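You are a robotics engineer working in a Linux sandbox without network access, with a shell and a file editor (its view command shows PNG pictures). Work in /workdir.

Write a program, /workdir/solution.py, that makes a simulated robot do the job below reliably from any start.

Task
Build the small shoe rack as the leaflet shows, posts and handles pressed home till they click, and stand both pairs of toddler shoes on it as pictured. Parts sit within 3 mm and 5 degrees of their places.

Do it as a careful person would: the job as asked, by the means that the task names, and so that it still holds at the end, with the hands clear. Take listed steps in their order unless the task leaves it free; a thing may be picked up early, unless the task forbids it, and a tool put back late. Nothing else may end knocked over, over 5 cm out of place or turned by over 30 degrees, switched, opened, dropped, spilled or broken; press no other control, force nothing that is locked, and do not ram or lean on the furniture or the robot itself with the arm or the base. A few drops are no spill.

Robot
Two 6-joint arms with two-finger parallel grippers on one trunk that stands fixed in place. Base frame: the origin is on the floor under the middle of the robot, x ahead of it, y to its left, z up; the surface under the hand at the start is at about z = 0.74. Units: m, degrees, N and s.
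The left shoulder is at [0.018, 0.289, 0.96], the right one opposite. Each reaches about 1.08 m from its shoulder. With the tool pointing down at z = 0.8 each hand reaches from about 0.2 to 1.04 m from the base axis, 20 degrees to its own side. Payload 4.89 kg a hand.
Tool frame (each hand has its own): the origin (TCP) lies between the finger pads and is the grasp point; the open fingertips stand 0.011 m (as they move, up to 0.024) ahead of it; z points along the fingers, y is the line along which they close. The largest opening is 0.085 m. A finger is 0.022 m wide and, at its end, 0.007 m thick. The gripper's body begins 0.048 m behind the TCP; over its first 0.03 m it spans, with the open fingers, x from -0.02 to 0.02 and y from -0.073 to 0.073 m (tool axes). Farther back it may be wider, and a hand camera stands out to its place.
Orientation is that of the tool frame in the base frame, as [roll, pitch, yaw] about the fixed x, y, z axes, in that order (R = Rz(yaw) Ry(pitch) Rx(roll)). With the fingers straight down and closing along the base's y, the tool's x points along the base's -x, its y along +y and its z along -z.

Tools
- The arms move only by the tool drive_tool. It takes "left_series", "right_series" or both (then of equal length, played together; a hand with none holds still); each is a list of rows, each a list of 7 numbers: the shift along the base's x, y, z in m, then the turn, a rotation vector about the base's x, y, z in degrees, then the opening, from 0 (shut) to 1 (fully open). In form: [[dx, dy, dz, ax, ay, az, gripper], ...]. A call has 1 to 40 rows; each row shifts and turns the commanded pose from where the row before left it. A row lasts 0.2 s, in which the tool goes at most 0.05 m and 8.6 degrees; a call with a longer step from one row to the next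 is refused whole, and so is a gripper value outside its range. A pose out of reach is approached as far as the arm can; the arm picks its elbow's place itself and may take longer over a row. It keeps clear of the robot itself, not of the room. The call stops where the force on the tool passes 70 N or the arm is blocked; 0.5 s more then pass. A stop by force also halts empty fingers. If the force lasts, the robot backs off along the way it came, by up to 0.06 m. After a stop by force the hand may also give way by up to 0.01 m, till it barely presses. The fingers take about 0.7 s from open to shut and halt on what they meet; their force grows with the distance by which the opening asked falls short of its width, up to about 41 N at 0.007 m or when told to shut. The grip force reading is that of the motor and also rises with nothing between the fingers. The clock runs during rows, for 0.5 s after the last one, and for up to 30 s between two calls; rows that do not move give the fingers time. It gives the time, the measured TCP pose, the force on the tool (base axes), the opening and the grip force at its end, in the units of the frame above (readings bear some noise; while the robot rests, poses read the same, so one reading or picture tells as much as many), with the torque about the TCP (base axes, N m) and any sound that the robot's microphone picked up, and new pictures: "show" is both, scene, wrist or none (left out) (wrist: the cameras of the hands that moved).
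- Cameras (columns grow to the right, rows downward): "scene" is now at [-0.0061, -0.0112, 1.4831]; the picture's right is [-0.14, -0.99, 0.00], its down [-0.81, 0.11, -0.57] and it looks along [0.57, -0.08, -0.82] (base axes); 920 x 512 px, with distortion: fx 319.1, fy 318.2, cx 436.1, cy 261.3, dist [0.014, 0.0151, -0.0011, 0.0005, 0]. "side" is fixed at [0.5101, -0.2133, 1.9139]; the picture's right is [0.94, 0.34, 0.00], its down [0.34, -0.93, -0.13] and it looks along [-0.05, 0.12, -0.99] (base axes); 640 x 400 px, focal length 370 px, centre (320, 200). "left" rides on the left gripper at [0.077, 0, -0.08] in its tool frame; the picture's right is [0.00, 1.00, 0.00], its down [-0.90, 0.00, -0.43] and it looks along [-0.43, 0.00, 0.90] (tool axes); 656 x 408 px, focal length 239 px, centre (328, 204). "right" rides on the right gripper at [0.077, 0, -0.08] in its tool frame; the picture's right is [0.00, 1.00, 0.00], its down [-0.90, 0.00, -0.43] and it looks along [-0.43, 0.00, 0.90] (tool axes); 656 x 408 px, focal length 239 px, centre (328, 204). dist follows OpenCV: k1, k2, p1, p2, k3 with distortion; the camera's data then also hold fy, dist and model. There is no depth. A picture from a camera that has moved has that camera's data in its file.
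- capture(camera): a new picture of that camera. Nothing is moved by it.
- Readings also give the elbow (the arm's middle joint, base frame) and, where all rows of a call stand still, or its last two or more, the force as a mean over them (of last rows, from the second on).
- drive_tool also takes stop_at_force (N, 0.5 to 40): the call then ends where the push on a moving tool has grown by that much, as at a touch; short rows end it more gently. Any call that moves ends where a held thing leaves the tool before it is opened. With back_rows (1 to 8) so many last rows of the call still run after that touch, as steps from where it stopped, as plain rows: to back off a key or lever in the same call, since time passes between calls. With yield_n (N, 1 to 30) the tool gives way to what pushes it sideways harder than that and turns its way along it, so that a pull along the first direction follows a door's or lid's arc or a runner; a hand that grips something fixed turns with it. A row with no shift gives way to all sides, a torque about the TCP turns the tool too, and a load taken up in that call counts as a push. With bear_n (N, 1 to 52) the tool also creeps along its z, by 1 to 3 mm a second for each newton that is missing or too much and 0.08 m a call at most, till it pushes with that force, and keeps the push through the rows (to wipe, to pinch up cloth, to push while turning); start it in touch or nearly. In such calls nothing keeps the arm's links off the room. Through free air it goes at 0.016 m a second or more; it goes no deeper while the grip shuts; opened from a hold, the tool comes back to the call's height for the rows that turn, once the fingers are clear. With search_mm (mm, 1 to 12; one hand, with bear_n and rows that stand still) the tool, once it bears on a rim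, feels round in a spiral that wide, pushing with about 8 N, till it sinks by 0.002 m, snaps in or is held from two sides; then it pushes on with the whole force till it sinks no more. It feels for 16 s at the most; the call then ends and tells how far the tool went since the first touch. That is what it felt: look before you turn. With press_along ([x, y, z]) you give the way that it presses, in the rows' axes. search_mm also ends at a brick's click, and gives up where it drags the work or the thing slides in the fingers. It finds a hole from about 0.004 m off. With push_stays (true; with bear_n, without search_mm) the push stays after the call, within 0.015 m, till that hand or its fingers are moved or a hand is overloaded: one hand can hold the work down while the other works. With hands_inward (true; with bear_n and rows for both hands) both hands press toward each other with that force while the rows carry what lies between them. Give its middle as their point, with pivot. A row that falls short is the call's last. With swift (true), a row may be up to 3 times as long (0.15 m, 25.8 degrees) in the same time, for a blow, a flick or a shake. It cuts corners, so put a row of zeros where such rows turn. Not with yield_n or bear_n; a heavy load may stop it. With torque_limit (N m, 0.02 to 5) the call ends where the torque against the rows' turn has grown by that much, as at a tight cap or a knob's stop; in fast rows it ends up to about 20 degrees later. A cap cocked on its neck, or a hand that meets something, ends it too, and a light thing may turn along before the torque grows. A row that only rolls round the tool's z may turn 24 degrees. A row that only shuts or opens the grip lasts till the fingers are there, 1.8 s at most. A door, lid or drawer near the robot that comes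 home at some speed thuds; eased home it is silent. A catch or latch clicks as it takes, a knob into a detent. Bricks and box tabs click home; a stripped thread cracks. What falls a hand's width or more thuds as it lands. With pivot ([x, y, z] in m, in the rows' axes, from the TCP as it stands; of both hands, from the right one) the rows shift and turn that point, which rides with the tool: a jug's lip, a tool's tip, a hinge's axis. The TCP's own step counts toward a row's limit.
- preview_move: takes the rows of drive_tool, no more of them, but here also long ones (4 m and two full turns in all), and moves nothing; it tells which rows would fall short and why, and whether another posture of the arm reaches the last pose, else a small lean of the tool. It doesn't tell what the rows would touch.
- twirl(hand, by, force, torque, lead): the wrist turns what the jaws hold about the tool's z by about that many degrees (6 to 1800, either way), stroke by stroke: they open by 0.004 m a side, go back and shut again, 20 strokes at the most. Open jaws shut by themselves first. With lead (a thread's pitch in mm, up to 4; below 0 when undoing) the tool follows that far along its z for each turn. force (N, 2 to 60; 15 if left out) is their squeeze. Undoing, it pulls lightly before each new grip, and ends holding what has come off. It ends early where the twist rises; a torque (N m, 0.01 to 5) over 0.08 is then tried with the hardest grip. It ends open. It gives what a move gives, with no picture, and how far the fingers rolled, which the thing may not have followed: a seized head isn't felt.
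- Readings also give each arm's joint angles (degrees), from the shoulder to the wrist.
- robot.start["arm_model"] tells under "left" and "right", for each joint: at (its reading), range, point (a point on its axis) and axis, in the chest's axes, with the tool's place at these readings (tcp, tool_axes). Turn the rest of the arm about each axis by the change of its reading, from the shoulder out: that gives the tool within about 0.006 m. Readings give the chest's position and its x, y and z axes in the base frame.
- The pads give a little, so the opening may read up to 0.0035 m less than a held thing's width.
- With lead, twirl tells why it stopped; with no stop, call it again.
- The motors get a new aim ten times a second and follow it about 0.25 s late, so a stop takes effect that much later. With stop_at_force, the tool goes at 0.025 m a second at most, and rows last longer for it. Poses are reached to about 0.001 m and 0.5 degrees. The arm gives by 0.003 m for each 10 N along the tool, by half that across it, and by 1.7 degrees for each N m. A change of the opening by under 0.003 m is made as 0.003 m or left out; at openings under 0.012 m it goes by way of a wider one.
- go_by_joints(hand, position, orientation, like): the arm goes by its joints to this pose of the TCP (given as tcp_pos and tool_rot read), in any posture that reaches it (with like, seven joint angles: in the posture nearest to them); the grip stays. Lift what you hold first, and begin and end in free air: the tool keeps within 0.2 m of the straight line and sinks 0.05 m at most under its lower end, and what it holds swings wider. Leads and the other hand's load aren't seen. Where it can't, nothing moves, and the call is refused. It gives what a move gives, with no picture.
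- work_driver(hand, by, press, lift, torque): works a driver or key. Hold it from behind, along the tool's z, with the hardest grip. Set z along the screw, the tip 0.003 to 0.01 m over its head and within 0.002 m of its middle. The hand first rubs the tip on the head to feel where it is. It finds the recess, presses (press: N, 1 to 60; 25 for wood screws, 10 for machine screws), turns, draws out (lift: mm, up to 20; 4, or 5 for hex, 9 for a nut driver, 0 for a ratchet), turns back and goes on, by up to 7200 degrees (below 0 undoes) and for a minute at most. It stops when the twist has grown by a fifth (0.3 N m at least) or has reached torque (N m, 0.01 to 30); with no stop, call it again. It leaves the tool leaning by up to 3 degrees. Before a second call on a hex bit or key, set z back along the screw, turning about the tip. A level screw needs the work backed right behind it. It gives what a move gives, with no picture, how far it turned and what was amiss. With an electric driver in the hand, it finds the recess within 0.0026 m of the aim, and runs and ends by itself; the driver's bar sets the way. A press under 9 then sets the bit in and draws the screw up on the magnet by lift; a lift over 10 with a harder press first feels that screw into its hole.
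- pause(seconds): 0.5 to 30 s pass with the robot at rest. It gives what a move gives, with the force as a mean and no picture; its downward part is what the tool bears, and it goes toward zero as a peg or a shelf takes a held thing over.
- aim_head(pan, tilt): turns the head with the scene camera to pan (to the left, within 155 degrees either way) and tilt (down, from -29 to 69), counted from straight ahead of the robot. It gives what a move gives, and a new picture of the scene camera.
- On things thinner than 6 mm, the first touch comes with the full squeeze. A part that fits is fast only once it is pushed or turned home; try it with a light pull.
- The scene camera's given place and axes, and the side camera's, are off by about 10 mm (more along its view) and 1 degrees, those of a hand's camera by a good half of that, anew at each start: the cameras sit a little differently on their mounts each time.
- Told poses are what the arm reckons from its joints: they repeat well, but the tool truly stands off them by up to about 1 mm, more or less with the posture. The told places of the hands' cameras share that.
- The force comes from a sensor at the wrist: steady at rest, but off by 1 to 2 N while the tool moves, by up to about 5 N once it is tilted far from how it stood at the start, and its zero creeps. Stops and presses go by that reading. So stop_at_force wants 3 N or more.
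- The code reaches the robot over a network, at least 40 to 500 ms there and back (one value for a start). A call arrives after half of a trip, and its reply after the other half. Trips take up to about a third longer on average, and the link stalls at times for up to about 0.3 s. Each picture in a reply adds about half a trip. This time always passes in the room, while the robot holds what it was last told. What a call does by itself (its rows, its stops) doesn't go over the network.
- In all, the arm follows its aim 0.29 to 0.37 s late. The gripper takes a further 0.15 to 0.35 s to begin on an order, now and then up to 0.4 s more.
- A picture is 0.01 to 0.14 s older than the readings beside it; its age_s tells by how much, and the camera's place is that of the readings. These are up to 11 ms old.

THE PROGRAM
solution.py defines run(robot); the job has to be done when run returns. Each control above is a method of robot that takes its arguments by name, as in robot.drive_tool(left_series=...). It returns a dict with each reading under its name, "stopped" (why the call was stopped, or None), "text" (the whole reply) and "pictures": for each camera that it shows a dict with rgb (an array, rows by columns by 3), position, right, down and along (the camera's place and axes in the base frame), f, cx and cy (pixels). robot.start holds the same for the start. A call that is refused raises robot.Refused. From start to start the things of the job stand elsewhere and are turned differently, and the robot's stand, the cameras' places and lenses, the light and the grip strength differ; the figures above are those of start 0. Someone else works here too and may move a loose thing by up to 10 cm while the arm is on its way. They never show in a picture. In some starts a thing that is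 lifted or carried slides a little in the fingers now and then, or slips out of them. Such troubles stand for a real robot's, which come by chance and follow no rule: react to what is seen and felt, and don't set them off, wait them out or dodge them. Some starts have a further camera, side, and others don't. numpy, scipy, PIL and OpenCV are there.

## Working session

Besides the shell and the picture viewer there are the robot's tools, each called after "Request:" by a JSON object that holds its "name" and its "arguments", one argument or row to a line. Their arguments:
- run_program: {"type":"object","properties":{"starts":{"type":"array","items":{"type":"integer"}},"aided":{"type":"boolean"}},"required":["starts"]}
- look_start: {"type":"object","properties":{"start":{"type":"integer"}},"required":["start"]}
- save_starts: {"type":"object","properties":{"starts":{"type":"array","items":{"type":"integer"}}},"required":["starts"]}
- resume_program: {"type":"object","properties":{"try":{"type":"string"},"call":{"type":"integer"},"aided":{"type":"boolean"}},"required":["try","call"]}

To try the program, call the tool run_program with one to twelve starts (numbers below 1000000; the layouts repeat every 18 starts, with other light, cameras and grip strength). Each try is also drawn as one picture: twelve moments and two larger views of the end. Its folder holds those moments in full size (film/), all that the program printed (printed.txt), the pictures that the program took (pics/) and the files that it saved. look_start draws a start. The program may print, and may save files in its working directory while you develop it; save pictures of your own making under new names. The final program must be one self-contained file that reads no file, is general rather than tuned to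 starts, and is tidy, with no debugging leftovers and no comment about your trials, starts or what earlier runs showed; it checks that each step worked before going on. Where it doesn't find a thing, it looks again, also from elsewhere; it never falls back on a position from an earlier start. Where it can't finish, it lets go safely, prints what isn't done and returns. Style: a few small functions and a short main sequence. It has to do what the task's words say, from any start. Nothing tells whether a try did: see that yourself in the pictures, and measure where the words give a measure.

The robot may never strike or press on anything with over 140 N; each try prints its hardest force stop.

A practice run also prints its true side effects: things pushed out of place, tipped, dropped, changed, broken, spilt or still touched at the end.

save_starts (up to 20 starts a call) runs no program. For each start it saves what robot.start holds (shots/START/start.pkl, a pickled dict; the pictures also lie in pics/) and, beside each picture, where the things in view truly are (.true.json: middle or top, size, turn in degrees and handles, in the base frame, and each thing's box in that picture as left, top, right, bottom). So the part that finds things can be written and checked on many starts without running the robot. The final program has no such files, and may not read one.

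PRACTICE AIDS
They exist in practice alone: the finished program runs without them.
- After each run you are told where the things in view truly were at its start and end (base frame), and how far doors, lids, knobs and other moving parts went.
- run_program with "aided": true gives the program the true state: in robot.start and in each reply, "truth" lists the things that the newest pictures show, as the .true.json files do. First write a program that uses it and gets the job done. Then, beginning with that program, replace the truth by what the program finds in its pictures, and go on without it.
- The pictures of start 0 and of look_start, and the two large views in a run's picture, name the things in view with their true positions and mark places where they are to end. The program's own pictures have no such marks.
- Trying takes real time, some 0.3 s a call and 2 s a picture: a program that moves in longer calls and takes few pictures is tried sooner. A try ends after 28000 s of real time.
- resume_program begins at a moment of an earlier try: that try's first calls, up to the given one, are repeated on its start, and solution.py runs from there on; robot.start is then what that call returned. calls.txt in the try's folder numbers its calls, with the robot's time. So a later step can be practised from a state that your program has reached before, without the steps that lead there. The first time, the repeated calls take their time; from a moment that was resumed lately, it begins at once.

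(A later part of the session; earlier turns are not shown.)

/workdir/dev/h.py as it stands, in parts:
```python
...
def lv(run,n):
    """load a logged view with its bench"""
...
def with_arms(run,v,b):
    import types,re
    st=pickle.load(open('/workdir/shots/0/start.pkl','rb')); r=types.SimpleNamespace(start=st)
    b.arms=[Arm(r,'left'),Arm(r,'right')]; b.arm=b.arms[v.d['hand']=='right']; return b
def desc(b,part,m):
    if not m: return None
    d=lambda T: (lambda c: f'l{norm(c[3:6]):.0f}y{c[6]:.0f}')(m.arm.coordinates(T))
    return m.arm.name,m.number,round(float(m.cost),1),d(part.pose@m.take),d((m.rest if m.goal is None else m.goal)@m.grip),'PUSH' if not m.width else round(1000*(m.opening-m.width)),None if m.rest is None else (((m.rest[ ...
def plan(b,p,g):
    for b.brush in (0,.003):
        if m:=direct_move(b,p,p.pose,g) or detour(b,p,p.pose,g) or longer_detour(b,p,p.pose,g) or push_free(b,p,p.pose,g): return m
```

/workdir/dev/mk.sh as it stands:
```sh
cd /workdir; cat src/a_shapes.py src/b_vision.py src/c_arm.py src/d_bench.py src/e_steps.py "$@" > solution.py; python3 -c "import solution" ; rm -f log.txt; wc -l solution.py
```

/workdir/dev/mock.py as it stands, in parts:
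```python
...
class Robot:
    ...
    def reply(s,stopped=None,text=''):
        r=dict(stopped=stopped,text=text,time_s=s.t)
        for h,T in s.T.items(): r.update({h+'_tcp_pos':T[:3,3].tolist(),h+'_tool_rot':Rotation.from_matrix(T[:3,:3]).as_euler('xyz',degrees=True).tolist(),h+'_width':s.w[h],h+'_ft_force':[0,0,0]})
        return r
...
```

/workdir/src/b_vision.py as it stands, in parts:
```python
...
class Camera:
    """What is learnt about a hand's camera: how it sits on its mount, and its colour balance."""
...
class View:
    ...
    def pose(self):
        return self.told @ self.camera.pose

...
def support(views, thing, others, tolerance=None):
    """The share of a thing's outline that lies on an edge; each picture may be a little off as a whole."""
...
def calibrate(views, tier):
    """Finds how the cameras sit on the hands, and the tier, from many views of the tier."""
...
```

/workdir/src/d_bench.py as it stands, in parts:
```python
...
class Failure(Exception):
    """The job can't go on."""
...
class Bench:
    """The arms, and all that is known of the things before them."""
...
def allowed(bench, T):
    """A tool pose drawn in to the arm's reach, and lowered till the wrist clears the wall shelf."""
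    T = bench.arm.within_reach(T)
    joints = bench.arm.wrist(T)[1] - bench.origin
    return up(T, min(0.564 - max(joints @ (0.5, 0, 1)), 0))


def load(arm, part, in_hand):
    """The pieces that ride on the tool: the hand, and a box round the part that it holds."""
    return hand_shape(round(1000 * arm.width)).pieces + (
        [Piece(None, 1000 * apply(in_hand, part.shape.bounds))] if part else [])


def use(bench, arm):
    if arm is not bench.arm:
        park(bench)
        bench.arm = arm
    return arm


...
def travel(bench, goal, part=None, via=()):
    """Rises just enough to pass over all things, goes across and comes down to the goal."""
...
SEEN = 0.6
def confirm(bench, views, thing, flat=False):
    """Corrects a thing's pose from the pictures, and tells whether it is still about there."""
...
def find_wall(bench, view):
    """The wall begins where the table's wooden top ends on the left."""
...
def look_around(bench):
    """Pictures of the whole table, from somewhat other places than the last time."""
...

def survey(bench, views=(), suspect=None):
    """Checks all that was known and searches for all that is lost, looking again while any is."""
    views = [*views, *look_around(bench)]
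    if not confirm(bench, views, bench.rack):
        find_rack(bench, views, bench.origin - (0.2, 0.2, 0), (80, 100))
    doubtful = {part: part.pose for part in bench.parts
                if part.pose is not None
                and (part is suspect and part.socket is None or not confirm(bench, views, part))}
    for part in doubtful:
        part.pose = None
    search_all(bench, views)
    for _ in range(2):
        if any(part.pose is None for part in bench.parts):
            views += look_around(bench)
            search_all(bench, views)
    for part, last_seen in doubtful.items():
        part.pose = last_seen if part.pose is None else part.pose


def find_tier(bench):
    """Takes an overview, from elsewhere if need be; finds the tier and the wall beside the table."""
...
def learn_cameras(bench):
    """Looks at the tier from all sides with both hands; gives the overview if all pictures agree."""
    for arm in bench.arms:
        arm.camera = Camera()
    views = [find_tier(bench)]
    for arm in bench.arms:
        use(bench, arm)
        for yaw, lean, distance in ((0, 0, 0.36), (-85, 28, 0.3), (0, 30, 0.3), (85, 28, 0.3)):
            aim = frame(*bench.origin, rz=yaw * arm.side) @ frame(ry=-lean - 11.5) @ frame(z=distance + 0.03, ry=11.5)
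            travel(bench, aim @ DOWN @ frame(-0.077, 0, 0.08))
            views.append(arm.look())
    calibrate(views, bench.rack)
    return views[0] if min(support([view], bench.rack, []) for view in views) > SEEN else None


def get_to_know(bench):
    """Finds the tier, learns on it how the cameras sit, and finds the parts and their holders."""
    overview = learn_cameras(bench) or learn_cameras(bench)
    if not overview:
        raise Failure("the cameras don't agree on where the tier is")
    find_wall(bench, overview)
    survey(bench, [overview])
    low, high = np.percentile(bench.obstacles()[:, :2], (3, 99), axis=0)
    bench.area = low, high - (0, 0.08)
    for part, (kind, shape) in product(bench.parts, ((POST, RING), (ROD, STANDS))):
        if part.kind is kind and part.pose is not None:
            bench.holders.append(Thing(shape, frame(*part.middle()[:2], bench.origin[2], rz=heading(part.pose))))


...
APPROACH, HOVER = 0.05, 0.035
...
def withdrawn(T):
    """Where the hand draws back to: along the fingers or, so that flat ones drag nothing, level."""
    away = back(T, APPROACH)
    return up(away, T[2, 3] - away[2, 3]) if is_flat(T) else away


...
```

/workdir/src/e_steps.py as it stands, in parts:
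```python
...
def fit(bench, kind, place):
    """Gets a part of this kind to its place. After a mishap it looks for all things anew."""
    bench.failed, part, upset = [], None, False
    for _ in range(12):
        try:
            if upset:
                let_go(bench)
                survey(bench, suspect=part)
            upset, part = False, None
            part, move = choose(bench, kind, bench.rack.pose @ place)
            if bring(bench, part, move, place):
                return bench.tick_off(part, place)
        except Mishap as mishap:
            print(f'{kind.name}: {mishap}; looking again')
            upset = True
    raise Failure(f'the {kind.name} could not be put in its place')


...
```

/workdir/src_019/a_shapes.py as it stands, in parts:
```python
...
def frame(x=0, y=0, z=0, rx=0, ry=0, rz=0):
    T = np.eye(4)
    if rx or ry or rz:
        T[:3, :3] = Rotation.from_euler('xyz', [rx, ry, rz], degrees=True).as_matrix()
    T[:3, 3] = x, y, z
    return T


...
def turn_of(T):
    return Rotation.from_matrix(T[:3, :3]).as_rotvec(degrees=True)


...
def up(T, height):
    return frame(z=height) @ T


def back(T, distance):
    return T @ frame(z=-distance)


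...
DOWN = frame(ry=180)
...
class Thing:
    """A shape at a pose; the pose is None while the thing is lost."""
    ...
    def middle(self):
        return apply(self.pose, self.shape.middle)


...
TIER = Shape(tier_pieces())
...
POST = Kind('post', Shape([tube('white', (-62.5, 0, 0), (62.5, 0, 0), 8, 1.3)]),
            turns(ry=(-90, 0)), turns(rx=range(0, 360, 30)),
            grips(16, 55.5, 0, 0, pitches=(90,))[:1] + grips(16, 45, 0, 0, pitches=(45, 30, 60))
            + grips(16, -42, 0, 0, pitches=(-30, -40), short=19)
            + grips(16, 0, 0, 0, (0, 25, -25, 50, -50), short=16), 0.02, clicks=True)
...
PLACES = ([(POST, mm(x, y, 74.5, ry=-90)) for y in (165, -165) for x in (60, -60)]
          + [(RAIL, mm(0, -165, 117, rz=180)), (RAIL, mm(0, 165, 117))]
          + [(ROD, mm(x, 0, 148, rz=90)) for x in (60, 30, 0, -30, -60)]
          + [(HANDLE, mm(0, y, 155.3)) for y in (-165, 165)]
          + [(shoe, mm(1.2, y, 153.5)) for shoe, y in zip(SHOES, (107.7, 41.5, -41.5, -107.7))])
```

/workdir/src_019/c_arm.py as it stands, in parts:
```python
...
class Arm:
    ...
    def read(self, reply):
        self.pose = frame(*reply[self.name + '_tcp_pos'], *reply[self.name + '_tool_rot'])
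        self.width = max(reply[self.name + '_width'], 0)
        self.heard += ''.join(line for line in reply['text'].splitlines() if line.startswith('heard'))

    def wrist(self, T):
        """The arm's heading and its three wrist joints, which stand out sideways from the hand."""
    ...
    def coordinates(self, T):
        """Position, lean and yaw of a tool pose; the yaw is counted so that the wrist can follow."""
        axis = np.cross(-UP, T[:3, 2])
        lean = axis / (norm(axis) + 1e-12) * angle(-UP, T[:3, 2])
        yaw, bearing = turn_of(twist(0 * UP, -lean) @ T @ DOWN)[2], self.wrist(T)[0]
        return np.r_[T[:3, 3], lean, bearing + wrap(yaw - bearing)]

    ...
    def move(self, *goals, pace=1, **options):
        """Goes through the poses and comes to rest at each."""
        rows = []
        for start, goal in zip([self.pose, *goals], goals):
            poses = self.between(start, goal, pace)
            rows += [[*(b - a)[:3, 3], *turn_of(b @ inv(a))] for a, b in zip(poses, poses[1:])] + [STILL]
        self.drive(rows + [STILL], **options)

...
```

```bash
cd /workdir; sed -n '64,68p;99,142p' runs/020_start83/log.txt | cut -c1-420; grep -n "^20[4-8]\|^ *20[4-8]" runs/020_start83/calls.txt | cut -c1-400
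```

```text
[204 t718]   search post 5 []
[204 t718]   survey 86 lost ['post', 'post', 'post']
[204 t718] MOVE post right 1.0 [-166.5   91.4    8. ] l20y1 PUSH ('via', array([-136.5,   91.7,    8. ]))
[206 t754]   confirm post [87] True 0.92 err [ 0.9 -0.5  1.4] 89.5 tilt 90/90
[207 t757] MISHAP the right arm fell short
[337 t1223] MOVE post left 1.0 [-166.3   91.4    8. ] l20y1 PUSH ('via', array([-136.3,   91.7,    8. ]))
[339 t1258]   confirm post [144] True 0.92 err [-0.7 -0.5  1.4] 89.3 tilt 90/90
[345 t1273]   confirm rack [145] True 0.90 err [-1.  -2.4  1.3] -0.8 tilt 0/0
[345 t1273]   confirm post [145] True 0.92 err [-0.9 -0.8  1.8] 88.8 tilt 90/90
[345 t1273]   in_place False [ -65.9  -45.7 -224.3] [ 0.6 89.9  0.2]
[345 t1273] MOVE post left 1.1 [-157.2   91.6    8.4] l20y-0 PUSH ('via', array([-142.2,   91.6,    8.4]))
[347 t1283]   confirm post [146] True 0.92 err [-1.2 -0.5  1.8] 88.8 tilt 90/90
[353 t1298]   confirm rack [147] True 0.93 err [-1.1 -1.8  1.3] -0.7 tilt 0/0
[353 t1298]   confirm post [147] True 0.91 err [-0.2 -0.9  1.6] 89.2 tilt 90/90
[353 t1298]   in_place False [-66.1 202.3  72.9] [ 0.2 89.7 -0.3]
[353 t1298] MOVE post left 0.4 [-142.5   91.5    8.2] l1y-1 l0y-0 ('via', array([-171.2,   53. ,    8. ]))
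[355 t1305]   confirm post [148] True 0.92 err [-0.2 -0.9  1.6] 89.3 tilt 90/90
[357 t1308]   confirm post [149] True 0.95 err [-0.6 -0.   1.6] 89.2 tilt 90/90
[357 t1308]   confirm post [148, 149] True 0.96 err [-0.6 -0.1  1.6] 89.2 tilt 90/90
[359 t1314]   picked w15.7 [-0.1 -0.3  1. ]
[361 t1319]   lower 3 gap 16.3 [0.1, 1.0, 0.2]
[365 t1325]   confirm rack [150] True 0.96 err [-0.3 -1.9  1.3] -0.7 tilt 0/0
[365 t1325]   confirm post [150] False 0.09 err [ -1.9 -14.4   1.4] -86.0 tilt 90/90
[365 t1325] MISHAP the post is not where it was let go
[380 t1354]   search post 1 []
[380 t1354]   search post 5 [('post', array([-170.2,   68.1,    8. ]), -5, 0, 'err [-0.9  0.7  1.4] 89.0 tilt 90/90')]
[380 t1354]   search post 5 [('post', array([-179.5,   -5.2,    8.6]), 169, 1, 'err [-1.2  1.4  2. ] 88.9 tilt 90/90')]
[380 t1354]   search post 5 []
[393 t1402]   search post 1 []
[393 t1402]   search post 5 []
[406 t1444]   search post 1 []
[406 t1444]   search post 5 []
[406 t1444]   survey 168 lost ['post', 'post']
[406 t1444] MOVE post right 4.7 [-170.2   68.1    8. ] l30y-5 l60y-1 
[408 t1477]   confirm post [169] True 0.89 err [1.3 0.1 1.4] 88.9 tilt 90/90
[410 t1481]   confirm post [170] True 0.95 err [2.1 0.6 1.4] 89.0 tilt 90/90
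[410 t1481]   confirm post [169, 170] True 0.96 err [1.9 0.4 1.4] 89.1 tilt 90/90
[412 t1487]   picked w16.0 [-0.6 -0.2  0.5]
[414 t1494]   inhand 171 [-1.   0.2 -1.2] [-0.  0.  0.] 0.70 err [-2.6  0.9  2.3] 18.4 tilt 0/1
[414 t1494]   confirm rack [171] True 0.95 err [-2.8  3.   1.3] -1.1 tilt 0/0
[415 t1498]   lower 4 gap 2.0 [-0.4, -1.9, -0.4]
[416 t1500]    ! ['heard: snap']
[416 t1500]   seat True heard: snap [-2.9, -6.2, 15.8]
[417 t1502]    ! ['the right forearm leant on something, up to 6 N']
[418 t1504]    ! ['the right forearm leant on something, up to 57 N', 'hardest press of base, trunk or arm so far: 43 N', 'stopped in row 3 (right hand): the arm was blocked (forearm on something outside); the commanded pose is now the measured one']
[418 t1504] MISHAP stopped in row 3 (right hand): the arm was blocked (forearm on something outside); the commanded pose is now the measured one
[419 t1506]    ! ['the right forearm leant on something, up to 5 N', 'hardest press of base, trunk or arm so far: 43 N']
[420 t1508]    ! ['the right forearm leant on something, up to 30 N', 'hardest press of base, trunk or arm so far: 43 N']
[421 t1512]    ! ['hardest press of base, trunk or arm so far: 43 N']
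204:204 718.7 s capture
205:205 753.5 s drive_tool
206:206 753.9 s capture
207:207 756.8 s drive_tool
208:208 758.5 s drive_tool
```

```bash
cd /workdir; cat > /tmp/t1.py <<'E'
exec(open('/workdir/dev/h.py').read())
v,b=lv('020_start83',171); with_arms('',v,b); a=b.arm
T=v.hand.pose; print('origin',b.origin,'wall',b.wall); print(T); print(a.wrist(T)); print(a.coordinates(T))
def elbow(a,T):
    w=a.wrist(T)[1][2]-a.shoulder; d=norm(w); el=np.arctan2(w[2],np.hypot(*w[:2]))+np.arccos((.425**2+d*d-.392**2)/(2*.425*d))
    return a.shoulder+.425*np.r_[np.cos(el)*w[:2]/norm(w[:2]),np.sin(el)]
print('elbow',elbow(a,T)); W=withdrawn(up(T,-.035)); print('withdrawn',W[:3,3],a.wrist(W),elbow(a,W))
# push
v,b=lv('020_start83',87); with_arms('',v,b); a=b.arm
p=min((p for p in b.parts if p.pose is not None and p.kind is POST),key=lambda p:norm(p.middle()-b.origin-(-.1665,.0914,.008)))
print(p.pose)
g=b.rack.pose@PLACES[1][1]
m=plan(b,p,g); print(desc(b,p,m))
p0=p.pose; confirm(b,[v],p); print(p.pose)
for q in p0,p.pose:
    T=back(q@m.take,APPROACH); print(T, allowed(b,T)-T)
E
python3 /tmp/t1.py; ls runs/020_start83/ | grep -v pkl; ls runs/020_start83/film
```

```text
origin [ 0.69 -0.01  0.75] wall 0.6136105439148278
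[[-0.5   0.02  0.87  0.73]
 [ 0.01  1.   -0.02  0.15]
 [-0.87  0.   -0.5   0.92]
 [ 0.    0.    0.    1.  ]]
(np.float64(40.55920843056918), array([[0.52, 0.15, 1.04],
       [0.48, 0.11, 0.96],
       [0.56, 0.01, 0.96]]))
[  0.73   0.15   0.92  -1.12 -60.09   0.    -1.18]
elbow [ 0.33 -0.19  1.2 ]
withdrawn [0.69 0.15 0.88] (np.float64(42.937196435066554), array([[0.48, 0.15, 1.  ],
       [0.43, 0.11, 0.92],
       [0.52, 0.01, 0.92]])) [ 0.32 -0.18  1.2 ]
[[-1.    0.01 -0.    0.52]
 [-0.01 -1.   -0.    0.08]
 [-0.   -0.    1.    0.76]
 [ 0.    0.    0.    1.  ]]
('left', -1, 1.0, 'l20y1', 'l20y1', 'PUSH', (array([-136.,   92.,    8.]), -179, False))
[[-1.    0.01  0.    0.52]
 [-0.01 -1.   -0.    0.08]
 [ 0.   -0.    1.    0.76]
 [ 0.    0.    0.    1.  ]]
[[-1.   -0.01 -0.    0.44]
 [-0.01  0.94  0.34  0.05]
 [-0.    0.34 -0.94  0.83]
 [ 0.    0.    0.    1.  ]] [[0. 0. 0. 0.]
 [0. 0. 0. 0.]
 [0. 0. 0. 0.]
 [0. 0. 0. 0.]]
[[-1.   -0.01 -0.    0.44]
 [-0.01  0.94  0.34  0.05]
 [ 0.    0.34 -0.94  0.83]
 [ 0.    0.    0.    1.  ]] [[0. 0. 0. 0.]
 [0. 0. 0. 0.]
 [0. 0. 0. 0.]
 [0. 0. 0. 0.]]
calls.txt
film
film.png
log.txt
pics
printed.txt
solution.py
00_0s.png
01_37s.png
02_59s.png
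03_129s.png
04_233s.png
05_332s.png
06_514s.png
07_697s.png
08_1045s.png
09_1426s.png
10_1582s.png
11_1821s.png
```

```bash
cd /workdir; diff <(sed '/development logging only/,$d' runs/020_start83/solution.py) solution.py; sed -n '205,212p;249,253p;338,346p' runs/020_start83/calls.txt; grep -n "fell\|short" runs/020_start83/printed.txt | head; grep -l "PUSH" runs/*/log.txt; grep -c "fell short" runs/*/log.txt | grep -v ":0"
```

```text
1368,1369d1367
< 
< 
205 753.5 s drive_tool
206 753.9 s capture
207 756.8 s drive_tool
208 758.5 s drive_tool
209 760.5 s drive_tool
210 763.9 s drive_tool
211 764.2 s capture
212 767.1 s drive_tool
249 923.7 s drive_tool
250 924.1 s capture
251 927.1 s drive_tool
252 928.7 s drive_tool
253 930.9 s drive_tool
338 1257.8 s drive_tool
339 1258.2 s capture
340 1261.1 s drive_tool
341 1265.2 s drive_tool
342 1267.7 s drive_tool
343 1270.1 s drive_tool
344 1272.8 s drive_tool
345 1273.2 s capture
346 1282.8 s drive_tool
4:post: the right arm fell short; looking again
5:post: the left arm fell short; looking again
6:post: the right arm fell short; looking again
runs/020_start79/log.txt
runs/020_start82/log.txt
runs/020_start83/log.txt
runs/013_start27/log.txt:1
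runs/013_start28/log.txt:1
runs/020_start83/log.txt:3
```

```bash
cd /workdir; cat > /tmp/t2.py <<'E'
exec(open('/workdir/dev/h.py').read())
for n in (87,106,125,144):
    v,b=lv('020_start83',n); with_arms('',v,b); a=b.arm; a.pose=v.hand.pose; a.width=.085
    print(n,a.name,a.coordinates(a.pose))
    p=min((p for p in b.parts if p.pose is not None and p.kind is POST),key=lambda p:norm(p.middle()-b.origin-(-.1665,.0914,.008)))
    g=b.rack.pose@PLACES[1][1]
    m=plan(b,p,g); print(desc(b,p,m))
    confirm(b,[v],p)
    a.opening=0
    def drive(rows,**o): print(np.array(rows).round(3))
    a.drive=drive
    travel(b,back(p.pose@m.take,APPROACH))
E
python3 /tmp/t2.py
```

```text
87 right [ 0.51  0.08  0.88  0.    0.   -0.    0.9 ]
('left', -1, 1.0, 'l20y1', 'l20y1', 'PUSH', (array([-136.,   92.,    8.]), -179, False))
[[-0.02 -0.01  0.    6.67  0.06 -0.14]
 [-0.02 -0.01  0.    6.67  0.08 -0.14]
 [-0.02 -0.01  0.    6.67  0.1  -0.14]
 [ 0.    0.    0.    0.    0.    0.  ]
 [ 0.    0.   -0.03 -0.   -0.   -0.  ]
 [ 0.    0.   -0.03 -0.   -0.   -0.  ]
 [ 0.    0.    0.    0.    0.    0.  ]
 [ 0.    0.    0.    0.    0.    0.  ]]
106 left [ 0.51  0.08  0.88 -0.    0.1   0.    0.3 ]
('left', -1, 1.0, 'l20y1', 'l20y1', 'PUSH', (array([-136.,   92.,    8.]), -179, False))
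[[-0.02 -0.01  0.    6.67 -0.01 -0.03]
 [-0.02 -0.01  0.    6.67 -0.   -0.03]
 [-0.02 -0.01  0.    6.67  0.   -0.03]
 [ 0.    0.    0.    0.    0.    0.  ]
 [ 0.    0.   -0.03  0.    0.    0.  ]
 [ 0.    0.   -0.03  0.    0.    0.  ]
 [ 0.    0.    0.    0.    0.    0.  ]
 [ 0.    0.    0.    0.    0.    0.  ]]
125 right [ 0.51  0.08  0.88  0.1   0.1  -0.    0.5 ]
('left', -1, 1.0, 'l20y1', 'l20y1', 'PUSH', (array([-136.,   92.,    8.]), -179, False))
[[-0.02 -0.01  0.    6.63  0.01 -0.04]
 [-0.02 -0.01  0.    6.63  0.02 -0.04]
 [-0.02 -0.01  0.    6.63  0.02 -0.04]
 [ 0.    0.    0.    0.    0.    0.  ]
 [ 0.    0.   -0.03  0.    0.    0.  ]
 [ 0.    0.   -0.03  0.    0.    0.  ]
 [ 0.    0.    0.    0.    0.    0.  ]
 [ 0.    0.    0.    0.    0.    0.  ]]
144 left [ 0.51  0.08  0.88 -0.01  0.4   0.    1.  ]
('right', -1, 1.0, 'l20y1', 'l20y1', 'PUSH', (array([-136.,   92.,    8.]), -179, False))
[[-0.02 -0.01  0.    6.67 -0.09 -0.27]
 [-0.02 -0.01  0.    6.67 -0.06 -0.26]
 [-0.02 -0.01  0.    6.67 -0.03 -0.26]
 [ 0.    0.    0.    0.    0.    0.  ]
 [ 0.    0.   -0.03 -0.    0.   -0.  ]
 [ 0.    0.   -0.03 -0.    0.   -0.  ]
 [ 0.    0.    0.    0.    0.    0.  ]
 [ 0.    0.    0.    0.    0.    0.  ]]
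```

```bash
cd /workdir; for r in 013_start27 013_start28; do grep -B4 -A1 "fell short" runs/$r/log.txt | cut -c1-260; done; for r in 020_start79 020_start82; do grep -A5 "PUSH" runs/$r/log.txt | cut -c1-200; done; sed -n '/^\[207/,/^\[209/p' runs/020_start83/log.txt | head -3; grep -n "def feel" -A6 runs/020_start83/solution.py
```

```text
[252 t550]   confirm handle [80, 81] True 0.96 
[254 t555]   picked w12.0 [-0.1  0.8 -0.7]
[255 t559]    ! ['left hand out of reach, approached as far as the arm can: row 16 (row 16: the arm would meet the other arm; short by 0.002 m and 6.0 degrees)']
[257 t566]   lower 3 gap 4.1 [-1.3, 0.0, 2.2]
[259 t569] MISHAP the left arm fell short
[274 t593]   search handle 2 ('handle', array([-228.6, -162.6,    9.8]), -171, 102)
[306 t817]   confirm handle [99, 100] True 0.96 
[308 t824]   picked w12.1 [0.1 0.9 0.2]
[309 t830]    ! ['left hand out of reach, approached as far as the arm can: row 24 (row 24: the arm would meet the other arm; short by 0.003 m and 5.0 degrees)']
[311 t839]   lower 3 gap 4.0 [1.0, 0.9, 0.8]
[313 t843] MISHAP the left arm fell short
[328 t878]   search handle 2 ('handle', array([-193.8, -209.4,    9.8]), 6, 102)
[322 t960] MOVE end rail left 1.9 [  -4.8 -141.5   47. ] l20y-82 PUSH ('via', array([-108.9, -155.7,   24.2]))
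[325 t978]   confirm end rail [122] True 0.86 err [-0.3 -0.2  2. ] 0.1 tilt 2/0
[331 t998]   confirm rack [123] True 0.98 err [ 0.4 -2.2  2.1] -0.3 tilt 0/0
[331 t998]   confirm end rail [123] True 0.89 err [-3.  -1.2 14.5] 0.2 tilt 2/10
[331 t998]   in_place False [-108.  -298.4  -92.3] [  -0.1    2.7 -177.5]
[331 t998] MOVE end rail left 3.0 [-109.9 -155.2   47.4] l20y-175 l20y3 
[545 t1279] MOVE handle right 0.2 [   1.  -122.5  163.3] l0y0 PUSH ('via', array([-103.8, -146.7,  168.4]))
[547 t1312]   confirm handle [171] True 0.90 
[553 t1329]   confirm rack [172] True 0.98 err [ 0.2 -1.6  1.9] 0.3 tilt 0/0
[553 t1329]   confirm handle [172] False 0.15 
[553 t1329] MISHAP the handle is not where it was let go
[568 t1352]   search handle 1 [('handle', array([-169.2,  -70.5,   19.6]), 126, 96, '')]
--
[640 t1526] MOVE handle right 1.6 [ -52.4 -224.7    9.8] l20y106 PUSH ('via', array([-103.6, -263.7,   14.9]))
[642 t1536]   confirm handle [201] True 0.94 
[648 t1554]   confirm rack [202] True 0.91 err [ 0.2 -1.5  1.9] 0.2 tilt 0/0
[648 t1554]   confirm handle [202] True 0.97 
[648 t1554]   in_place False [-106.6 -424.9 -140. ] [101.4  10.4   8.7]
[648 t1554] MOVE handle right 3.3 [-109.3 -238.4   10.3] l7y12 l75y45 ('via', array([-185.6, -143.3,    0. ]))
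[207 t757] MISHAP the right arm fell short
[222 t785]   search post 1 []
[222 t785]   search post 5 [('post', array([-166.2,   91.3,    8. ]), -179, 0, 'err [ 1.1 -0.1  1.4] 89.6 tilt 90/90')]
631:    def feel(self, *goals, force=4):
632-        """Goes slowly toward the poses, the first of which is near, and stops at a touch."""
633-        if norm((goals[0] - self.pose)[:3, 3]) > 0.03 or norm(turn_of(goals[0] @ inv(self.pose))) > 20:
634-            raise Mishap(f'the {self.name} arm fell short')
635-        self.move(*goals, pace=0.1, stop_at_force=force)
636-
637-    def grip(self, opening):
```

```bash
cd /workdir; cat > /tmp/probe.py <<'E'

def run(robot):
    bench=Bench(robot); bench.wall=.61
    for arm in bench.arms[::-1]:
        use(bench,arm)
        for roll in (20,-20):
            arm.opening=.085
            arm.move(frame(.51,.08,1.0,rz=.9)@DOWN)
            arm.opening=0
            G=frame(.44,.05,.95,rz=1)@frame(rx=roll)@DOWN
            d=robot.drive_tool
            arm.move(up(G,.05),G)
            print(arm.name,roll,(arm.pose-G).round(3),turn_of(G@inv(arm.pose)))
_rd=Arm.read
def _r(self,reply):
    _rd(self,reply); print('>>',reply['time_s'],reply.get('stopped'),reply[self.name+'_tcp_pos'],reply[self.name+'_tool_rot'],[l for l in reply['text'].splitlines() if not l.startswith(('left_','right_','chest','head','time_s'))])
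Arm.read=_r
E
sh dev/mk.sh /tmp/probe.py
```

```text
1384 solution.py
```

Request:
{"name": "run_program", "arguments": {
  "starts": [83],
  "aided": true
}}

```text
start 83: the program crashed; ended at 15 s after 7 calls; force stops 1, the hardest at 80 N; side effects: none; picture: runs/022_start83/film.png
truly, at the start (base frame, m): bottom tier middle [0.688, -0.015, 0.767], turned -90.0 degrees; end rail middle [0.503, 0.1, 0.773], turned -90.0 degrees; end rail middle [0.503, 0.168, 0.773], turned -90.0 degrees; shelf rod middle [0.598, -0.266, 0.763], turned 0.0 degrees; shelf rod middle [0.598, -0.308, 0.763], turned 0.0 degrees; shelf rod middle [0.598, -0.35, 0.763], turned 0.0 degrees; shelf rod middle [0.598, -0.392, 0.763], turned 0.0 degrees; shelf rod middle [0.598, -0.434, 0.763], turned 0.0 degrees; left pink toddler shoe middle [0.688, 0.26, 0.783], turned 4.0 degrees; right pink toddler shoe middle [0.488, 0.407, 0.783], turned 160.0 degrees; left teal toddler shoe middle [0.741, 0.35, 0.783], turned -7.0 degrees; right teal toddler shoe middle [0.513, 0.261, 0.783], turned 7.0 degrees; rack post middle [0.462, 0.021, 0.812], turned -90.0 degrees; rack post middle [0.534, 0.021, 0.812], turned -90.0 degrees; rack post middle [0.462, -0.051, 0.812], turned -90.0 degrees; rack post middle [0.534, -0.051, 0.812], turned -90.0 degrees
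truly, at the end (base frame, m): bottom tier middle [0.688, -0.015, 0.767], turned -90.0 degrees; end rail middle [0.503, 0.1, 0.773], turned -90.0 degrees; end rail middle [0.503, 0.168, 0.773], turned -90.0 degrees; shelf rod middle [0.598, -0.266, 0.763], turned 0.0 degrees; shelf rod middle [0.598, -0.308, 0.763], turned 0.0 degrees; shelf rod middle [0.598, -0.35, 0.763], turned 0.0 degrees; shelf rod middle [0.598, -0.392, 0.763], turned 0.0 degrees; shelf rod middle [0.598, -0.434, 0.763], turned 0.0 degrees; left pink toddler shoe middle [0.688, 0.26, 0.783], turned 4.0 degrees; right pink toddler shoe middle [0.488, 0.407, 0.783], turned 160.0 degrees; left teal toddler shoe middle [0.741, 0.35, 0.783], turned -7.0 degrees; right teal toddler shoe middle [0.513, 0.261, 0.783], turned 7.0 degrees; rack post middle [0.462, 0.021, 0.812], turned -90.0 degrees; rack post middle [0.534, 0.021, 0.812], turned -90.0 degrees; rack post middle [0.462, -0.051, 0.812], turned -90.0 degrees; rack post middle [0.534, -0.051, 0.812], turned -90.0 degrees
0.4994, 0.0764, 0.9924] [177.1, 3.2, -179.6] ['right hand out of reach, approached as far as the arm can: row 1 (row 1: the arm would meet the other arm; short by 0.022 m and 8.0 degrees)', "right joints allow a turn about the tool's z of: [140.0, -210.0]"]
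right -20 [[ 0.001  0.007  0.049  0.059]
 [ 0.01   0.059  0.393  0.026]
 [-0.056  0.393 -0.057  0.042]
 [ 0.     0.     0.     0.   ]] [-22.93075881   2.87733631  -0.04764472]
>> 11.3 None [0.4974, 0.0757, 1.0056] [178.0, 1.5, -179.5] ['right hand out of reach, approached as far as the arm can: row 1 (row 1: the arm would meet the other arm; short by 0.022 m and 0.0 degrees)', "right joints allow a turn about the tool's z of: [140.0, -210.0]"]
>> 12.6 None [0.5493, 0.1506, 1.0865] [-175.6, -0.6, -177.2] ['left hand out of reach, approached as far as the arm can: row 1 (row 1: the arm would meet the other arm; short by 0.034 m and 0.0 degrees)', "left joints allow a turn about the tool's z of: [0.0, -160.0]"]
>> 14.6 stopped in row 2 (right hand): the force on the tool passed its limit at 80 N (the readings are from after the stop) (hand on the other arm); the commanded pose is now the measured one [0.5487, 0.1442, 1.09] [-175.3, 0.0, -178.4] ['left hand out of reach, approached as far as the arm can: row 1 (row 1: the arm would meet the other arm; short by 0.043 m and 6.0 degrees)', "left joints allow a turn about the tool's z of: [100.0, 0.0]", 'the right wrist leant on something, up to 80 N', 'hardest press of base, trunk or arm so far: 71 N', 'stops so far: 1, the hardest at 80 N', 'stopped in row 2 (right hand): the force on the tool passed its limit at 80 N (the readings are from after the stop) (hand on the other arm); the commanded pose is now the measured one']
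Traceback (most recent call last):
  File "solution.py", line 1379, in run
    arm.move(up(G,.05),G)
    ~~~~~~~~^^^^^^^^^^^^^
  File "solution.py", line 629, in move
    self.drive(rows + [STILL], **options)
    ~~~~~~~~~~^^^^^^^^^^^^^^^^^^^^^^^^^^^
  File "solution.py", line 619, in drive
    raise Mishap(reply['stopped'])
<run_path>.Mishap: stopped in row 2 (right hand): the force on the tool passed its limit at 80 N (the readings are from after the stop) (hand on the other arm); the commanded pose is now the measured one
```

```bash
cd /workdir; cat > /tmp/probe.py <<'E'

def run(robot):
    bench=Bench(robot); bench.wall=.61
    for arm in bench.arms:
        use(bench,arm)
        for roll in (20,-20):
            arm.opening=.085
            arm.move(frame(.51,.08,1.0,rz=.9)@DOWN)
            arm.opening=0
            G=frame(.44,.05,.95,rz=1)@frame(rx=roll)@DOWN
            arm.move(up(G,.05),G)
            print(arm.name,roll,(arm.pose-G)[:3,3].round(3),turn_of(G@inv(arm.pose)).round(1))
_rd=Arm.read
def _r(self,reply):
    _rd(self,reply); print('>>',reply['time_s'],reply.get('stopped'),reply[self.name+'_tcp_pos'],reply[self.name+'_tool_rot'],[l for l in reply['text'].splitlines() if not l.startswith(('left_','right_','chest','head','time_s')) and l[:12] not in ('left joints ','right joints')])
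Arm.read=_r
E
sh dev/mk.sh /tmp/probe.py
```

```text
1383 solution.py
```

Request:
{"name": "run_program", "arguments": {
  "starts": [83],
  "aided": true
}}

```text
start 83: the program ran to its end; ended at 30 s after 10 calls; force stops 0; side effects: none; picture: runs/023_start83/film.png
truly, at the start (base frame, m): bottom tier middle [0.688, -0.015, 0.767], turned -90.0 degrees; end rail middle [0.503, 0.1, 0.773], turned -90.0 degrees; end rail middle [0.503, 0.168, 0.773], turned -90.0 degrees; shelf rod middle [0.598, -0.266, 0.763], turned 0.0 degrees; shelf rod middle [0.598, -0.308, 0.763], turned 0.0 degrees; shelf rod middle [0.598, -0.35, 0.763], turned 0.0 degrees; shelf rod middle [0.598, -0.392, 0.763], turned 0.0 degrees; shelf rod middle [0.598, -0.434, 0.763], turned 0.0 degrees; left pink toddler shoe middle [0.688, 0.26, 0.783], turned 4.0 degrees; right pink toddler shoe middle [0.488, 0.407, 0.783], turned 160.0 degrees; left teal toddler shoe middle [0.741, 0.35, 0.783], turned -7.0 degrees; right teal toddler shoe middle [0.513, 0.261, 0.783], turned 7.0 degrees; rack post middle [0.462, 0.021, 0.812], turned -90.0 degrees; rack post middle [0.534, 0.021, 0.812], turned -90.0 degrees; rack post middle [0.462, -0.051, 0.812], turned -90.0 degrees; rack post middle [0.534, -0.051, 0.812], turned -90.0 degrees
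truly, at the end (base frame, m): bottom tier middle [0.688, -0.015, 0.767], turned -90.0 degrees; end rail middle [0.503, 0.1, 0.773], turned -90.0 degrees; end rail middle [0.503, 0.168, 0.773], turned -90.0 degrees; shelf rod middle [0.598, -0.266, 0.763], turned 0.0 degrees; shelf rod middle [0.598, -0.308, 0.763], turned 0.0 degrees; shelf rod middle [0.598, -0.35, 0.763], turned 0.0 degrees; shelf rod middle [0.598, -0.392, 0.763], turned 0.0 degrees; shelf rod middle [0.598, -0.434, 0.763], turned 0.0 degrees; left pink toddler shoe middle [0.688, 0.26, 0.783], turned 4.0 degrees; right pink toddler shoe middle [0.488, 0.407, 0.783], turned 160.0 degrees; left teal toddler shoe middle [0.741, 0.35, 0.783], turned -7.0 degrees; right teal toddler shoe middle [0.513, 0.261, 0.783], turned 7.0 degrees; rack post middle [0.462, 0.021, 0.812], turned -90.0 degrees; rack post middle [0.534, 0.021, 0.812], turned -90.0 degrees; rack post middle [0.462, -0.051, 0.812], turned -90.0 degrees; rack post middle [0.534, -0.051, 0.812], turned -90.0 degrees
>> 0.0 None [0.541, 0.1473, 1.0713] [-180.0, 0.1, -179.9] []
>> 0.0 None [0.6734, -0.3268, 1.0007] [180.0, -0.1, -180.0] []
>> 4.0 None [0.3003, -0.55, 1.25] [179.9, 0.0, -180.0] []
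>> 6.0 None [0.5103, 0.08, 0.9998] [180.0, 0.1, -179.4] []
>> 8.7 None [0.4401, 0.05, 0.9502] [159.9, -0.2, -178.9] []
left 20 [0. 0. 0.] [-0.1 -0.2 -0.1]
>> 10.7 None [0.5097, 0.0802, 1.0001] [-179.8, 0.3, -178.9] []
>> 13.4 None [0.4404, 0.0499, 0.9502] [-160.2, -0.3, -179.1] []
left -20 [ 0. -0.  0.] [-0.2 -0.3  0.1]
>> 17.5 None [0.2993, 0.3596, 1.2497] [180.0, 0.2, -179.8] []
>> 21.9 None [0.5105, 0.08, 0.9992] [-179.7, 0.2, -179.1] []
>> 24.7 None [0.4396, 0.0501, 0.9509] [159.9, -0.2, -178.7] []
right 20 [-0.     0.     0.001] [-0.1 -0.2 -0.3]
>> 26.7 None [0.5101, 0.0797, 0.9998] [-179.9, -0.1, -179.2] []
>> 29.4 None [0.4405, 0.0501, 0.95] [-160.0, 0.2, -178.8] []
right -20 [0.001 0.    0.   ] [-0.   0.2 -0.2]
```

```bash
cd /workdir; cat > solution.py <<'E'
def run(robot):
    print(robot.start['text'])
E
```

```text
(no output)
```

Request:
{"name": "resume_program", "arguments": {
  "try": "020_start83",
  "call": 207,
  "aided": true
}}

```text
start 83: the program ran to its end; ended at 757 s after 0 calls; force stops 0; side effects: kr post0 is still touched; picture: runs/024_start83/film.png
truly, at the start (base frame, m): bottom tier middle [0.688, -0.015, 0.767], turned -90.0 degrees; end rail middle [0.503, 0.1, 0.773], turned -90.0 degrees; end rail middle [0.503, 0.168, 0.773], turned -90.0 degrees; shelf rod middle [0.598, -0.266, 0.763], turned 0.0 degrees; shelf rod middle [0.598, -0.308, 0.763], turned 0.0 degrees; shelf rod middle [0.598, -0.35, 0.763], turned 0.0 degrees; shelf rod middle [0.598, -0.392, 0.763], turned 0.0 degrees; shelf rod middle [0.598, -0.434, 0.763], turned 0.0 degrees; left pink toddler shoe middle [0.688, 0.26, 0.783], turned 4.0 degrees; right pink toddler shoe middle [0.488, 0.407, 0.783], turned 160.0 degrees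; left teal toddler shoe middle [0.741, 0.35, 0.783], turned -7.0 degrees; right teal toddler shoe middle [0.513, 0.261, 0.783], turned 7.0 degrees; rack post middle [0.462, 0.021, 0.812], turned -90.0 degrees; rack post middle [0.534, 0.021, 0.812], turned -90.0 degrees; rack post middle [0.462, -0.051, 0.812], turned -90.0 degrees; rack post middle [0.534, -0.051, 0.812], turned -90.0 degrees
truly, at the end (base frame, m): bottom tier middle [0.688, -0.015, 0.767], turned -90.0 degrees; end rail middle [0.503, 0.101, 0.773], turned -90.0 degrees; end rail middle [0.503, 0.168, 0.773], turned -90.0 degrees; shelf rod middle [0.598, -0.266, 0.763], turned 0.0 degrees; shelf rod middle [0.598, -0.308, 0.763], turned 0.0 degrees; shelf rod middle [0.598, -0.35, 0.763], turned 0.0 degrees; shelf rod middle [0.598, -0.392, 0.763], turned 0.0 degrees; shelf rod middle [0.598, -0.434, 0.763], turned 0.0 degrees; left pink toddler shoe middle [0.688, 0.26, 0.783], turned 4.0 degrees; right pink toddler shoe middle [0.488, 0.407, 0.783], turned 160.0 degrees; left teal toddler shoe middle [0.741, 0.35, 0.783], turned -7.0 degrees; right teal toddler shoe middle [0.513, 0.261, 0.783], turned 7.0 degrees; rack post middle [0.453, 0.011, 0.812], turned -95.0 degrees; rack post middle [0.545, 0.022, 0.813], turned -84.0 degrees; rack post middle [0.521, 0.077, 0.758], turned -89.0 degrees; rack post middle [0.534, -0.051, 0.812], turned -90.0 degrees
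time_s: 756.8
left_tcp_pos: [0.2991, 0.3632, 1.2499]
left_tool_rot: [179.9, -0.1, -179.8]
left_ft_force: [0.4, 1.1, 0.0]
left_mean force: [0.31, 1.08, -0.02]
left_moment: [-0.17, 0.05, 0.0]
left_width: 0.0851
left_finger_force: 0.0
left_joint angles: [-19.5, -34.3, 0.0, 96.8, 62.4, 90.1, -19.3]
left_elbow: [-0.164, 0.3332, 1.311]
right_tcp_pos: [0.4441, 0.0488, 0.8507]
right_tool_rot: [163.2, 0.7, -180.0]
right_ft_force: [-8.1, -6.3, 56.5]
right_mean force: [-7.23, -5.95, 55.05]
right_moment: [-2.22, -0.18, -0.36]
right_width: 0.0
right_finger_force: 21.7
right_joint angles: [32.2, 23.3, 0.0, 113.3, 146.3, 76.2, 33.2]
right_elbow: [0.1992, -0.3238, 1.3499]
right joints allow a turn about the tool's z of: [140.0, -200.0]
chest position: [-0.001, -0.0002, 0.9601]
chest axes: [[1.0, 0.0, 0.001], [0.0, 1.0, 0.0001], [-0.001, -0.0001, 1.0]]
head pan, tilt: [-0.1, 50.1]
```

```bash
cd /workdir; cat dev/cal_test.py; cat dev/rand_plan.py; python3 - <<'E'
import pickle,glob
for f in sorted(glob.glob('/workdir/runs/011_start*/v016.pkl')):
    d=pickle.load(open(f,'rb')); print(f.split('/')[3],d['origin'].round(3),round(d['wall'],3))
E
```

```text
exec(open('/workdir/dev/h.py').read())
K=int(sys.argv[1]); runs=sorted(glob.glob('/workdir/runs/020_*'))+sorted(glob.glob('/workdir/runs/013_*'))+['/workdir/runs/015_start41','/workdir/runs/015_start39']
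for run in runs[K::2]:
    run=os.path.basename(run); out=[]
    vs=[lv(run,n)[0] for n in range(1,16)]; b0=lv(run,2)[1]; b=lv(run,16)[1]
    truth={(x['name'],*x['centre']):x for v in vs[9:] for x in v.truth}.values()
    for N in (9,15):
        cams={h:Camera() for h in('left','right')}
        for v in vs: v.camera=cams[v.d['hand']]
        t=Thing(TIER,b0.rack.pose); calibrate(vs[:N],t); S=[];E=[]
        rods=[x['centre'] for x in truth if 'rod' in x['name']]; tier=[x['centre'] for x in truth if 'tier' in x['name']]
        yaw=wrap(np.degrees(np.arctan2(*(np.mean(rods,0)-tier[0])[1::-1])-np.arctan2(-335,-90))) if rods else np.nan
        posts=[Thing(POST.shape,t.pose@mm(x,y,62.5,ry=-90),POST) for x in(-226,-154) for y in(-36,36)]
        for p in posts:
            S.append(settle([vs[0]]+vs[9:],p,[t]+[q for q in posts if q is not p]))
            if rods: E.append(min(norm((p.middle()-x['centre'])[:2]) for x in truth)*1000)
        out.append(f"yawerr {heading(t.pose)-yaw:5.2f} sup {np.round(S,2)} err {np.mean(E) if E else 0:.1f} minsup {min(support([v],t,[]) for v in vs[:N]):.2f} roll {[round(turn_of(c.pose)[2],2).item() for c in cams.values()]}")
    print(run,' || '.join(out),flush=True)
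"""planning only, on random layouts: python3 dev/rand_plan.py FROM TO"""
exec(open('/workdir/dev/h.py').read())
import types
ST=pickle.load(open('/workdir/shots/0/start.pkl','rb'))
def layout(seed):
    r=np.random.default_rng(seed); b=Bench(types.SimpleNamespace(start=ST))
    R=frame(r.uniform(.53,.75),r.uniform(-.1,.11),.7517,rz=r.uniform(-2,2)); b.rack.pose=R; b.origin=R[:3,3].copy(); b.wall=R[1,3]+r.uniform(.61,.66)
    nom={POST:[mm(x,y,62.5,ry=-90) for x in (-226,-154) for y in (-36,36)],RAIL:[mm(-185,y,rz=180) for y in (115,183)],HANDLE:[mm(-185,-y) for y in (115,183)],ROD:[mm(-90,-251-42*i,13) for i in range(5)]}
    for k,P in zip(SHOES,(mm(-1,276,rz=4),mm(-175,420,rz=5),mm(0,420,rz=5),mm(-175,276,rz=7))): nom[k]=[P]
    for p in b.parts: p.pose=R@nom[p.kind].pop()
    for part,(kind,shape) in product(b.parts,((POST,RING),(ROD,STANDS))):
        if part.kind is kind: b.holders.append(Thing(shape,frame(*part.middle()[:2],b.origin[2],rz=heading(part.pose))))
    for i in r.permutation(17):
        p=b.parts[i]
        if r.random()>{POST:0,ROD:0,RAIL:.45,HANDLE:.4}.get(p.kind,.7): continue
        old=p.pose; c=p.middle()
        for _ in range(200):
            a,d=r.uniform(0,2*np.pi),r.uniform(0,.11); rest=p.kind.rests[1] if p.kind is HANDLE and r.random()<.75 else frame()
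            T=lying(p.shape,frame(rz=r.uniform(0,360))@rest,b.origin[2]); T[:2,3]+=c[:2]+d*np.array([np.cos(a),np.sin(a)])-apply(T,p.shape.middle)[:2]; p.pose=T
            q=apply(inv(R),p.skin()); gap=KDTree(b.obstacles(p)[:,:2]).query(p.skin()[:,:2])[0].min()
            if gap>(.02 if p.kind.shoe else .004) and q[:,0].min()>-.29 and q[:,0].max()<.115 and q[:,1].max()<.55 and clash(p,b.others(p))==0: break
        else: p.pose=old
    low,high=np.percentile(b.obstacles()[:,:2],(3,99),axis=0); b.area=low,high-(0,.08)
    return b
def play(b,verbose=False):
    notes=[]
    for kind,place in PLACES:
        for n in range(6):
            try: part,m=choose(b,kind,b.rack.pose@place)
            except Mishap as e: return notes+[f'FAIL {e}'],kind
            if verbose: print(kind.name,desc(b,part,m),b.brush)
            b.arm=m.arm
            if b.brush: notes.append('brush '+kind.name)
            if m.rest is None: part.pose=m.goal; b.tick_off(part,place); break
            notes.append(('via ' if m.width else 'push ')+kind.name); part.pose=m.rest
        else: return notes+['FAIL loop'],kind
    return notes,None
def plot(b,size=1.0):
    im=np.full((int(480*size),int(1080*size),3),90,np.uint8)
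    for t in b.others():
        for pc in t.shape.pieces:
            q=apply(inv(b.rack.pose)@t.pose,pc.corners)*1000; px=np.c_[580-q[:,1],150-q[:,0]]*size
            cv2.fillConvexPoly(im,cv2.convexHull(px.astype(np.int32)),dict(blue=(40,75,180),white=(230,230,230),pink=(220,120,170),teal=(40,160,150)).get(pc.colour,(150,130,90)))
    return im[::-1,::-1]
if __name__=='__main__' and len(sys.argv)>2:
    for seed in range(int(sys.argv[1]),int(sys.argv[2])):
        t=time.time(); b=layout(seed); notes,k=play(b); print(seed,(b.origin[:2]*1000).round(),notes,round(time.time()-t),flush=True)
011_start0 [ 0.638 -0.065  0.752] 0.567
011_start1 [ 0.715 -0.055  0.751] 0.613
011_start12 [0.642 0.04  0.753] 0.668
011_start13 [ 0.543 -0.087  0.753] 0.565
011_start15 [0.739 0.05  0.752] 0.666
011_start16 [0.686 0.037 0.752] 0.665
011_start2 [ 0.588 -0.066  0.751] 0.566
011_start3 [ 0.638 -0.066  0.752] 0.562
011_start4 [0.588 0.035 0.75 ] 0.667
011_start5 [ 0.692 -0.009  0.752] 0.619
011_start7 [ 0.543 -0.053  0.752] 0.567
011_start8 [0.688 0.035 0.752] 0.667
```

```bash
cd /workdir; python3 - <<'E'
import re
p='src/d_bench.py'; s=open(p).read()
s=s.replace('''def survey(bench, views=(), suspect=None):
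    """Checks all that was known and searches for all that is lost, looking again while any is."""
    views = [*views, *look_around(bench)]
''','''def survey(bench, views, suspect=None):
    """Checks all that was known and searches for all that is lost, looking again while any is."""
''')
s=s.replace('''    """Looks at the tier from all sides with both hands; gives the overview if all pictures agree."""''','''    """Looks at the tier from all sides with both hands; gives the overviews if all pictures agree."""''')
s=s.replace('''    views = [find_tier(bench)]
    for arm in bench.arms:
        use(bench, arm)
''','''    overviews, views = [find_tier(bench)], []
    for arm in bench.arms:
        use(bench, arm)
''')
s=s.replace('''    calibrate(views, bench.rack)
    return views[0] if min(support([view], bench.rack, []) for view in views) > SEEN else None
''','''    overviews += look_around(bench)
    calibrate(views + overviews, bench.rack)
    return overviews if min(support([view], bench.rack, []) for view in views + overviews) > SEEN else None
''')
s=s.replace('''    overview = learn_cameras(bench) or learn_cameras(bench)
    if not overview:
        raise Failure("the cameras don't agree on where the tier is")
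    find_wall(bench, overview)
    survey(bench, [overview])
''','''    overviews = learn_cameras(bench) or learn_cameras(bench)
    if not overviews:
        raise Failure("the cameras don't agree on where the tier is")
    find_wall(bench, overviews[0])
    survey(bench, overviews)
''')
open(p,'w').write(s)
p='src/e_steps.py'; s=open(p).read()
s=s.replace("survey(bench, suspect=part)","survey(bench, look_around(bench), suspect=part)")
open(p,'w').write(s)
E
cat > dev/cal_test2.py <<'E'
exec(open('/workdir/dev/h.py').read())
K=int(sys.argv[1]); runs=sorted(glob.glob('/workdir/runs/020_*'))+sorted(glob.glob('/workdir/runs/019_*'))+sorted(glob.glob('/workdir/runs/015_*'))
for run in runs[K::2]:
    run=os.path.basename(run)
    if not os.path.exists(f'/workdir/runs/{run}/v016.pkl'): continue
    vs=[lv(run,n)[0] for n in range(1,16)]; b0=lv(run,2)[1]
    cams={h:Camera() for h in('left','right')}
    for v in vs: v.camera=cams[v.d['hand']]
    t=Thing(TIER,b0.rack.pose); calibrate(vs,t)
    print(run[4:],' '.join(f'{100*support([v],t,[]):.0f}' for v in vs),flush=True)
E
export OMP_NUM_THREADS=1; (python3 dev/cal_test2.py 0 > /tmp/c0 & python3 dev/cal_test2.py 1 > /tmp/c1; wait); cat /tmp/c0 /tmp/c1
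```

```text
start72 98 99 98 98 99 99 99 98 99 98 98 98 98 98 98
start74 98 99 98 99 99 99 99 98 99 98 98 98 98 99 98
start76 97 99 99 98 99 99 99 98 99 98 99 98 98 97 98
start78 97 99 98 98 98 99 98 98 99 98 98 97 98 98 98
start80 98 99 99 98 99 99 99 99 99 98 99 97 98 98 98
start82 97 99 98 98 99 98 99 99 99 98 98 98 98 99 98
start44 97 99 99 98 99 99 98 98 99 98 99 97 98 99 98
start46 97 99 99 98 99 99 98 98 99 98 98 97 97 98 98
start48 97 99 99 98 98 99 99 99 99 98 98 97 98 99 97
start50 97 99 98 98 99 99 99 98 98 98 98 98 98 99 98
start52 98 99 98 97 98 99 99 98 99 98 98 97 98 98 97
start54 98 99 99 98 99 99 99 98 99 98 99 98 98 98 98
start32 97 99 98 98 99 98 98 99 98 98 98 98 98 98 98
start34 97 99 99 98 99 99 99 98 99 98 99 98 98 98 97
start36 98 99 98 98 99 99 99 99 99 98 99 97 98 99 98
start38 98 99 98 98 99 99 99 98 99 98 99 98 98 98 98
start40 98 99 99 98 99 99 98 98 98 98 98 98 98 97 98
start42 97 99 98 98 99 99 99 98 99 98 99 98 98 98 98
start73 98 99 99 99 99 99 99 98 99 98 98 98 98 98 98
start75 98 99 99 98 99 99 99 99 99 98 99 99 98 99 99
start77 98 99 98 98 98 99 98 98 99 98 97 97 98 98 98
start79 98 98 99 98 99 99 99 98 98 98 99 97 98 98 98
start81 98 98 98 98 99 99 99 99 99 98 98 97 98 98 97
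start83 97 99 98 98 99 99 99 98 99 98 98 98 98 98 98
start45 97 99 99 99 99 99 99 98 99 97 98 98 98 98 97
start47 98 99 99 98 99 99 99 98 99 98 99 98 98 99 97
start49 97 99 98 98 99 99 98 99 99 98 98 98 98 98 98
start51 98 99 98 98 99 98 99 98 98 98 98 98 98 98 98
start53 98 99 99 98 99 99 99 98 99 98 98 98 97 99 98
start61 98 98 98 98 99 99 99 98 99 98 99 98 98 98 97
start33 97 99 98 98 99 99 99 98 98 98 98 98 98 98 98
start35 98 99 99 98 99 98 99 98 99 98 99 98 98 99 98
start37 97 99 99 99 99 99 99 99 99 98 98 98 98 99 98
start39 98 99 99 98 99 99 99 99 98 98 98 98 98 98 98
start41 98 99 98 97 99 99 99 98 99 98 98 98 97 98 97
start43 98 99 99 99 99 99 99 98 99 98 98 98 98 99 98
```

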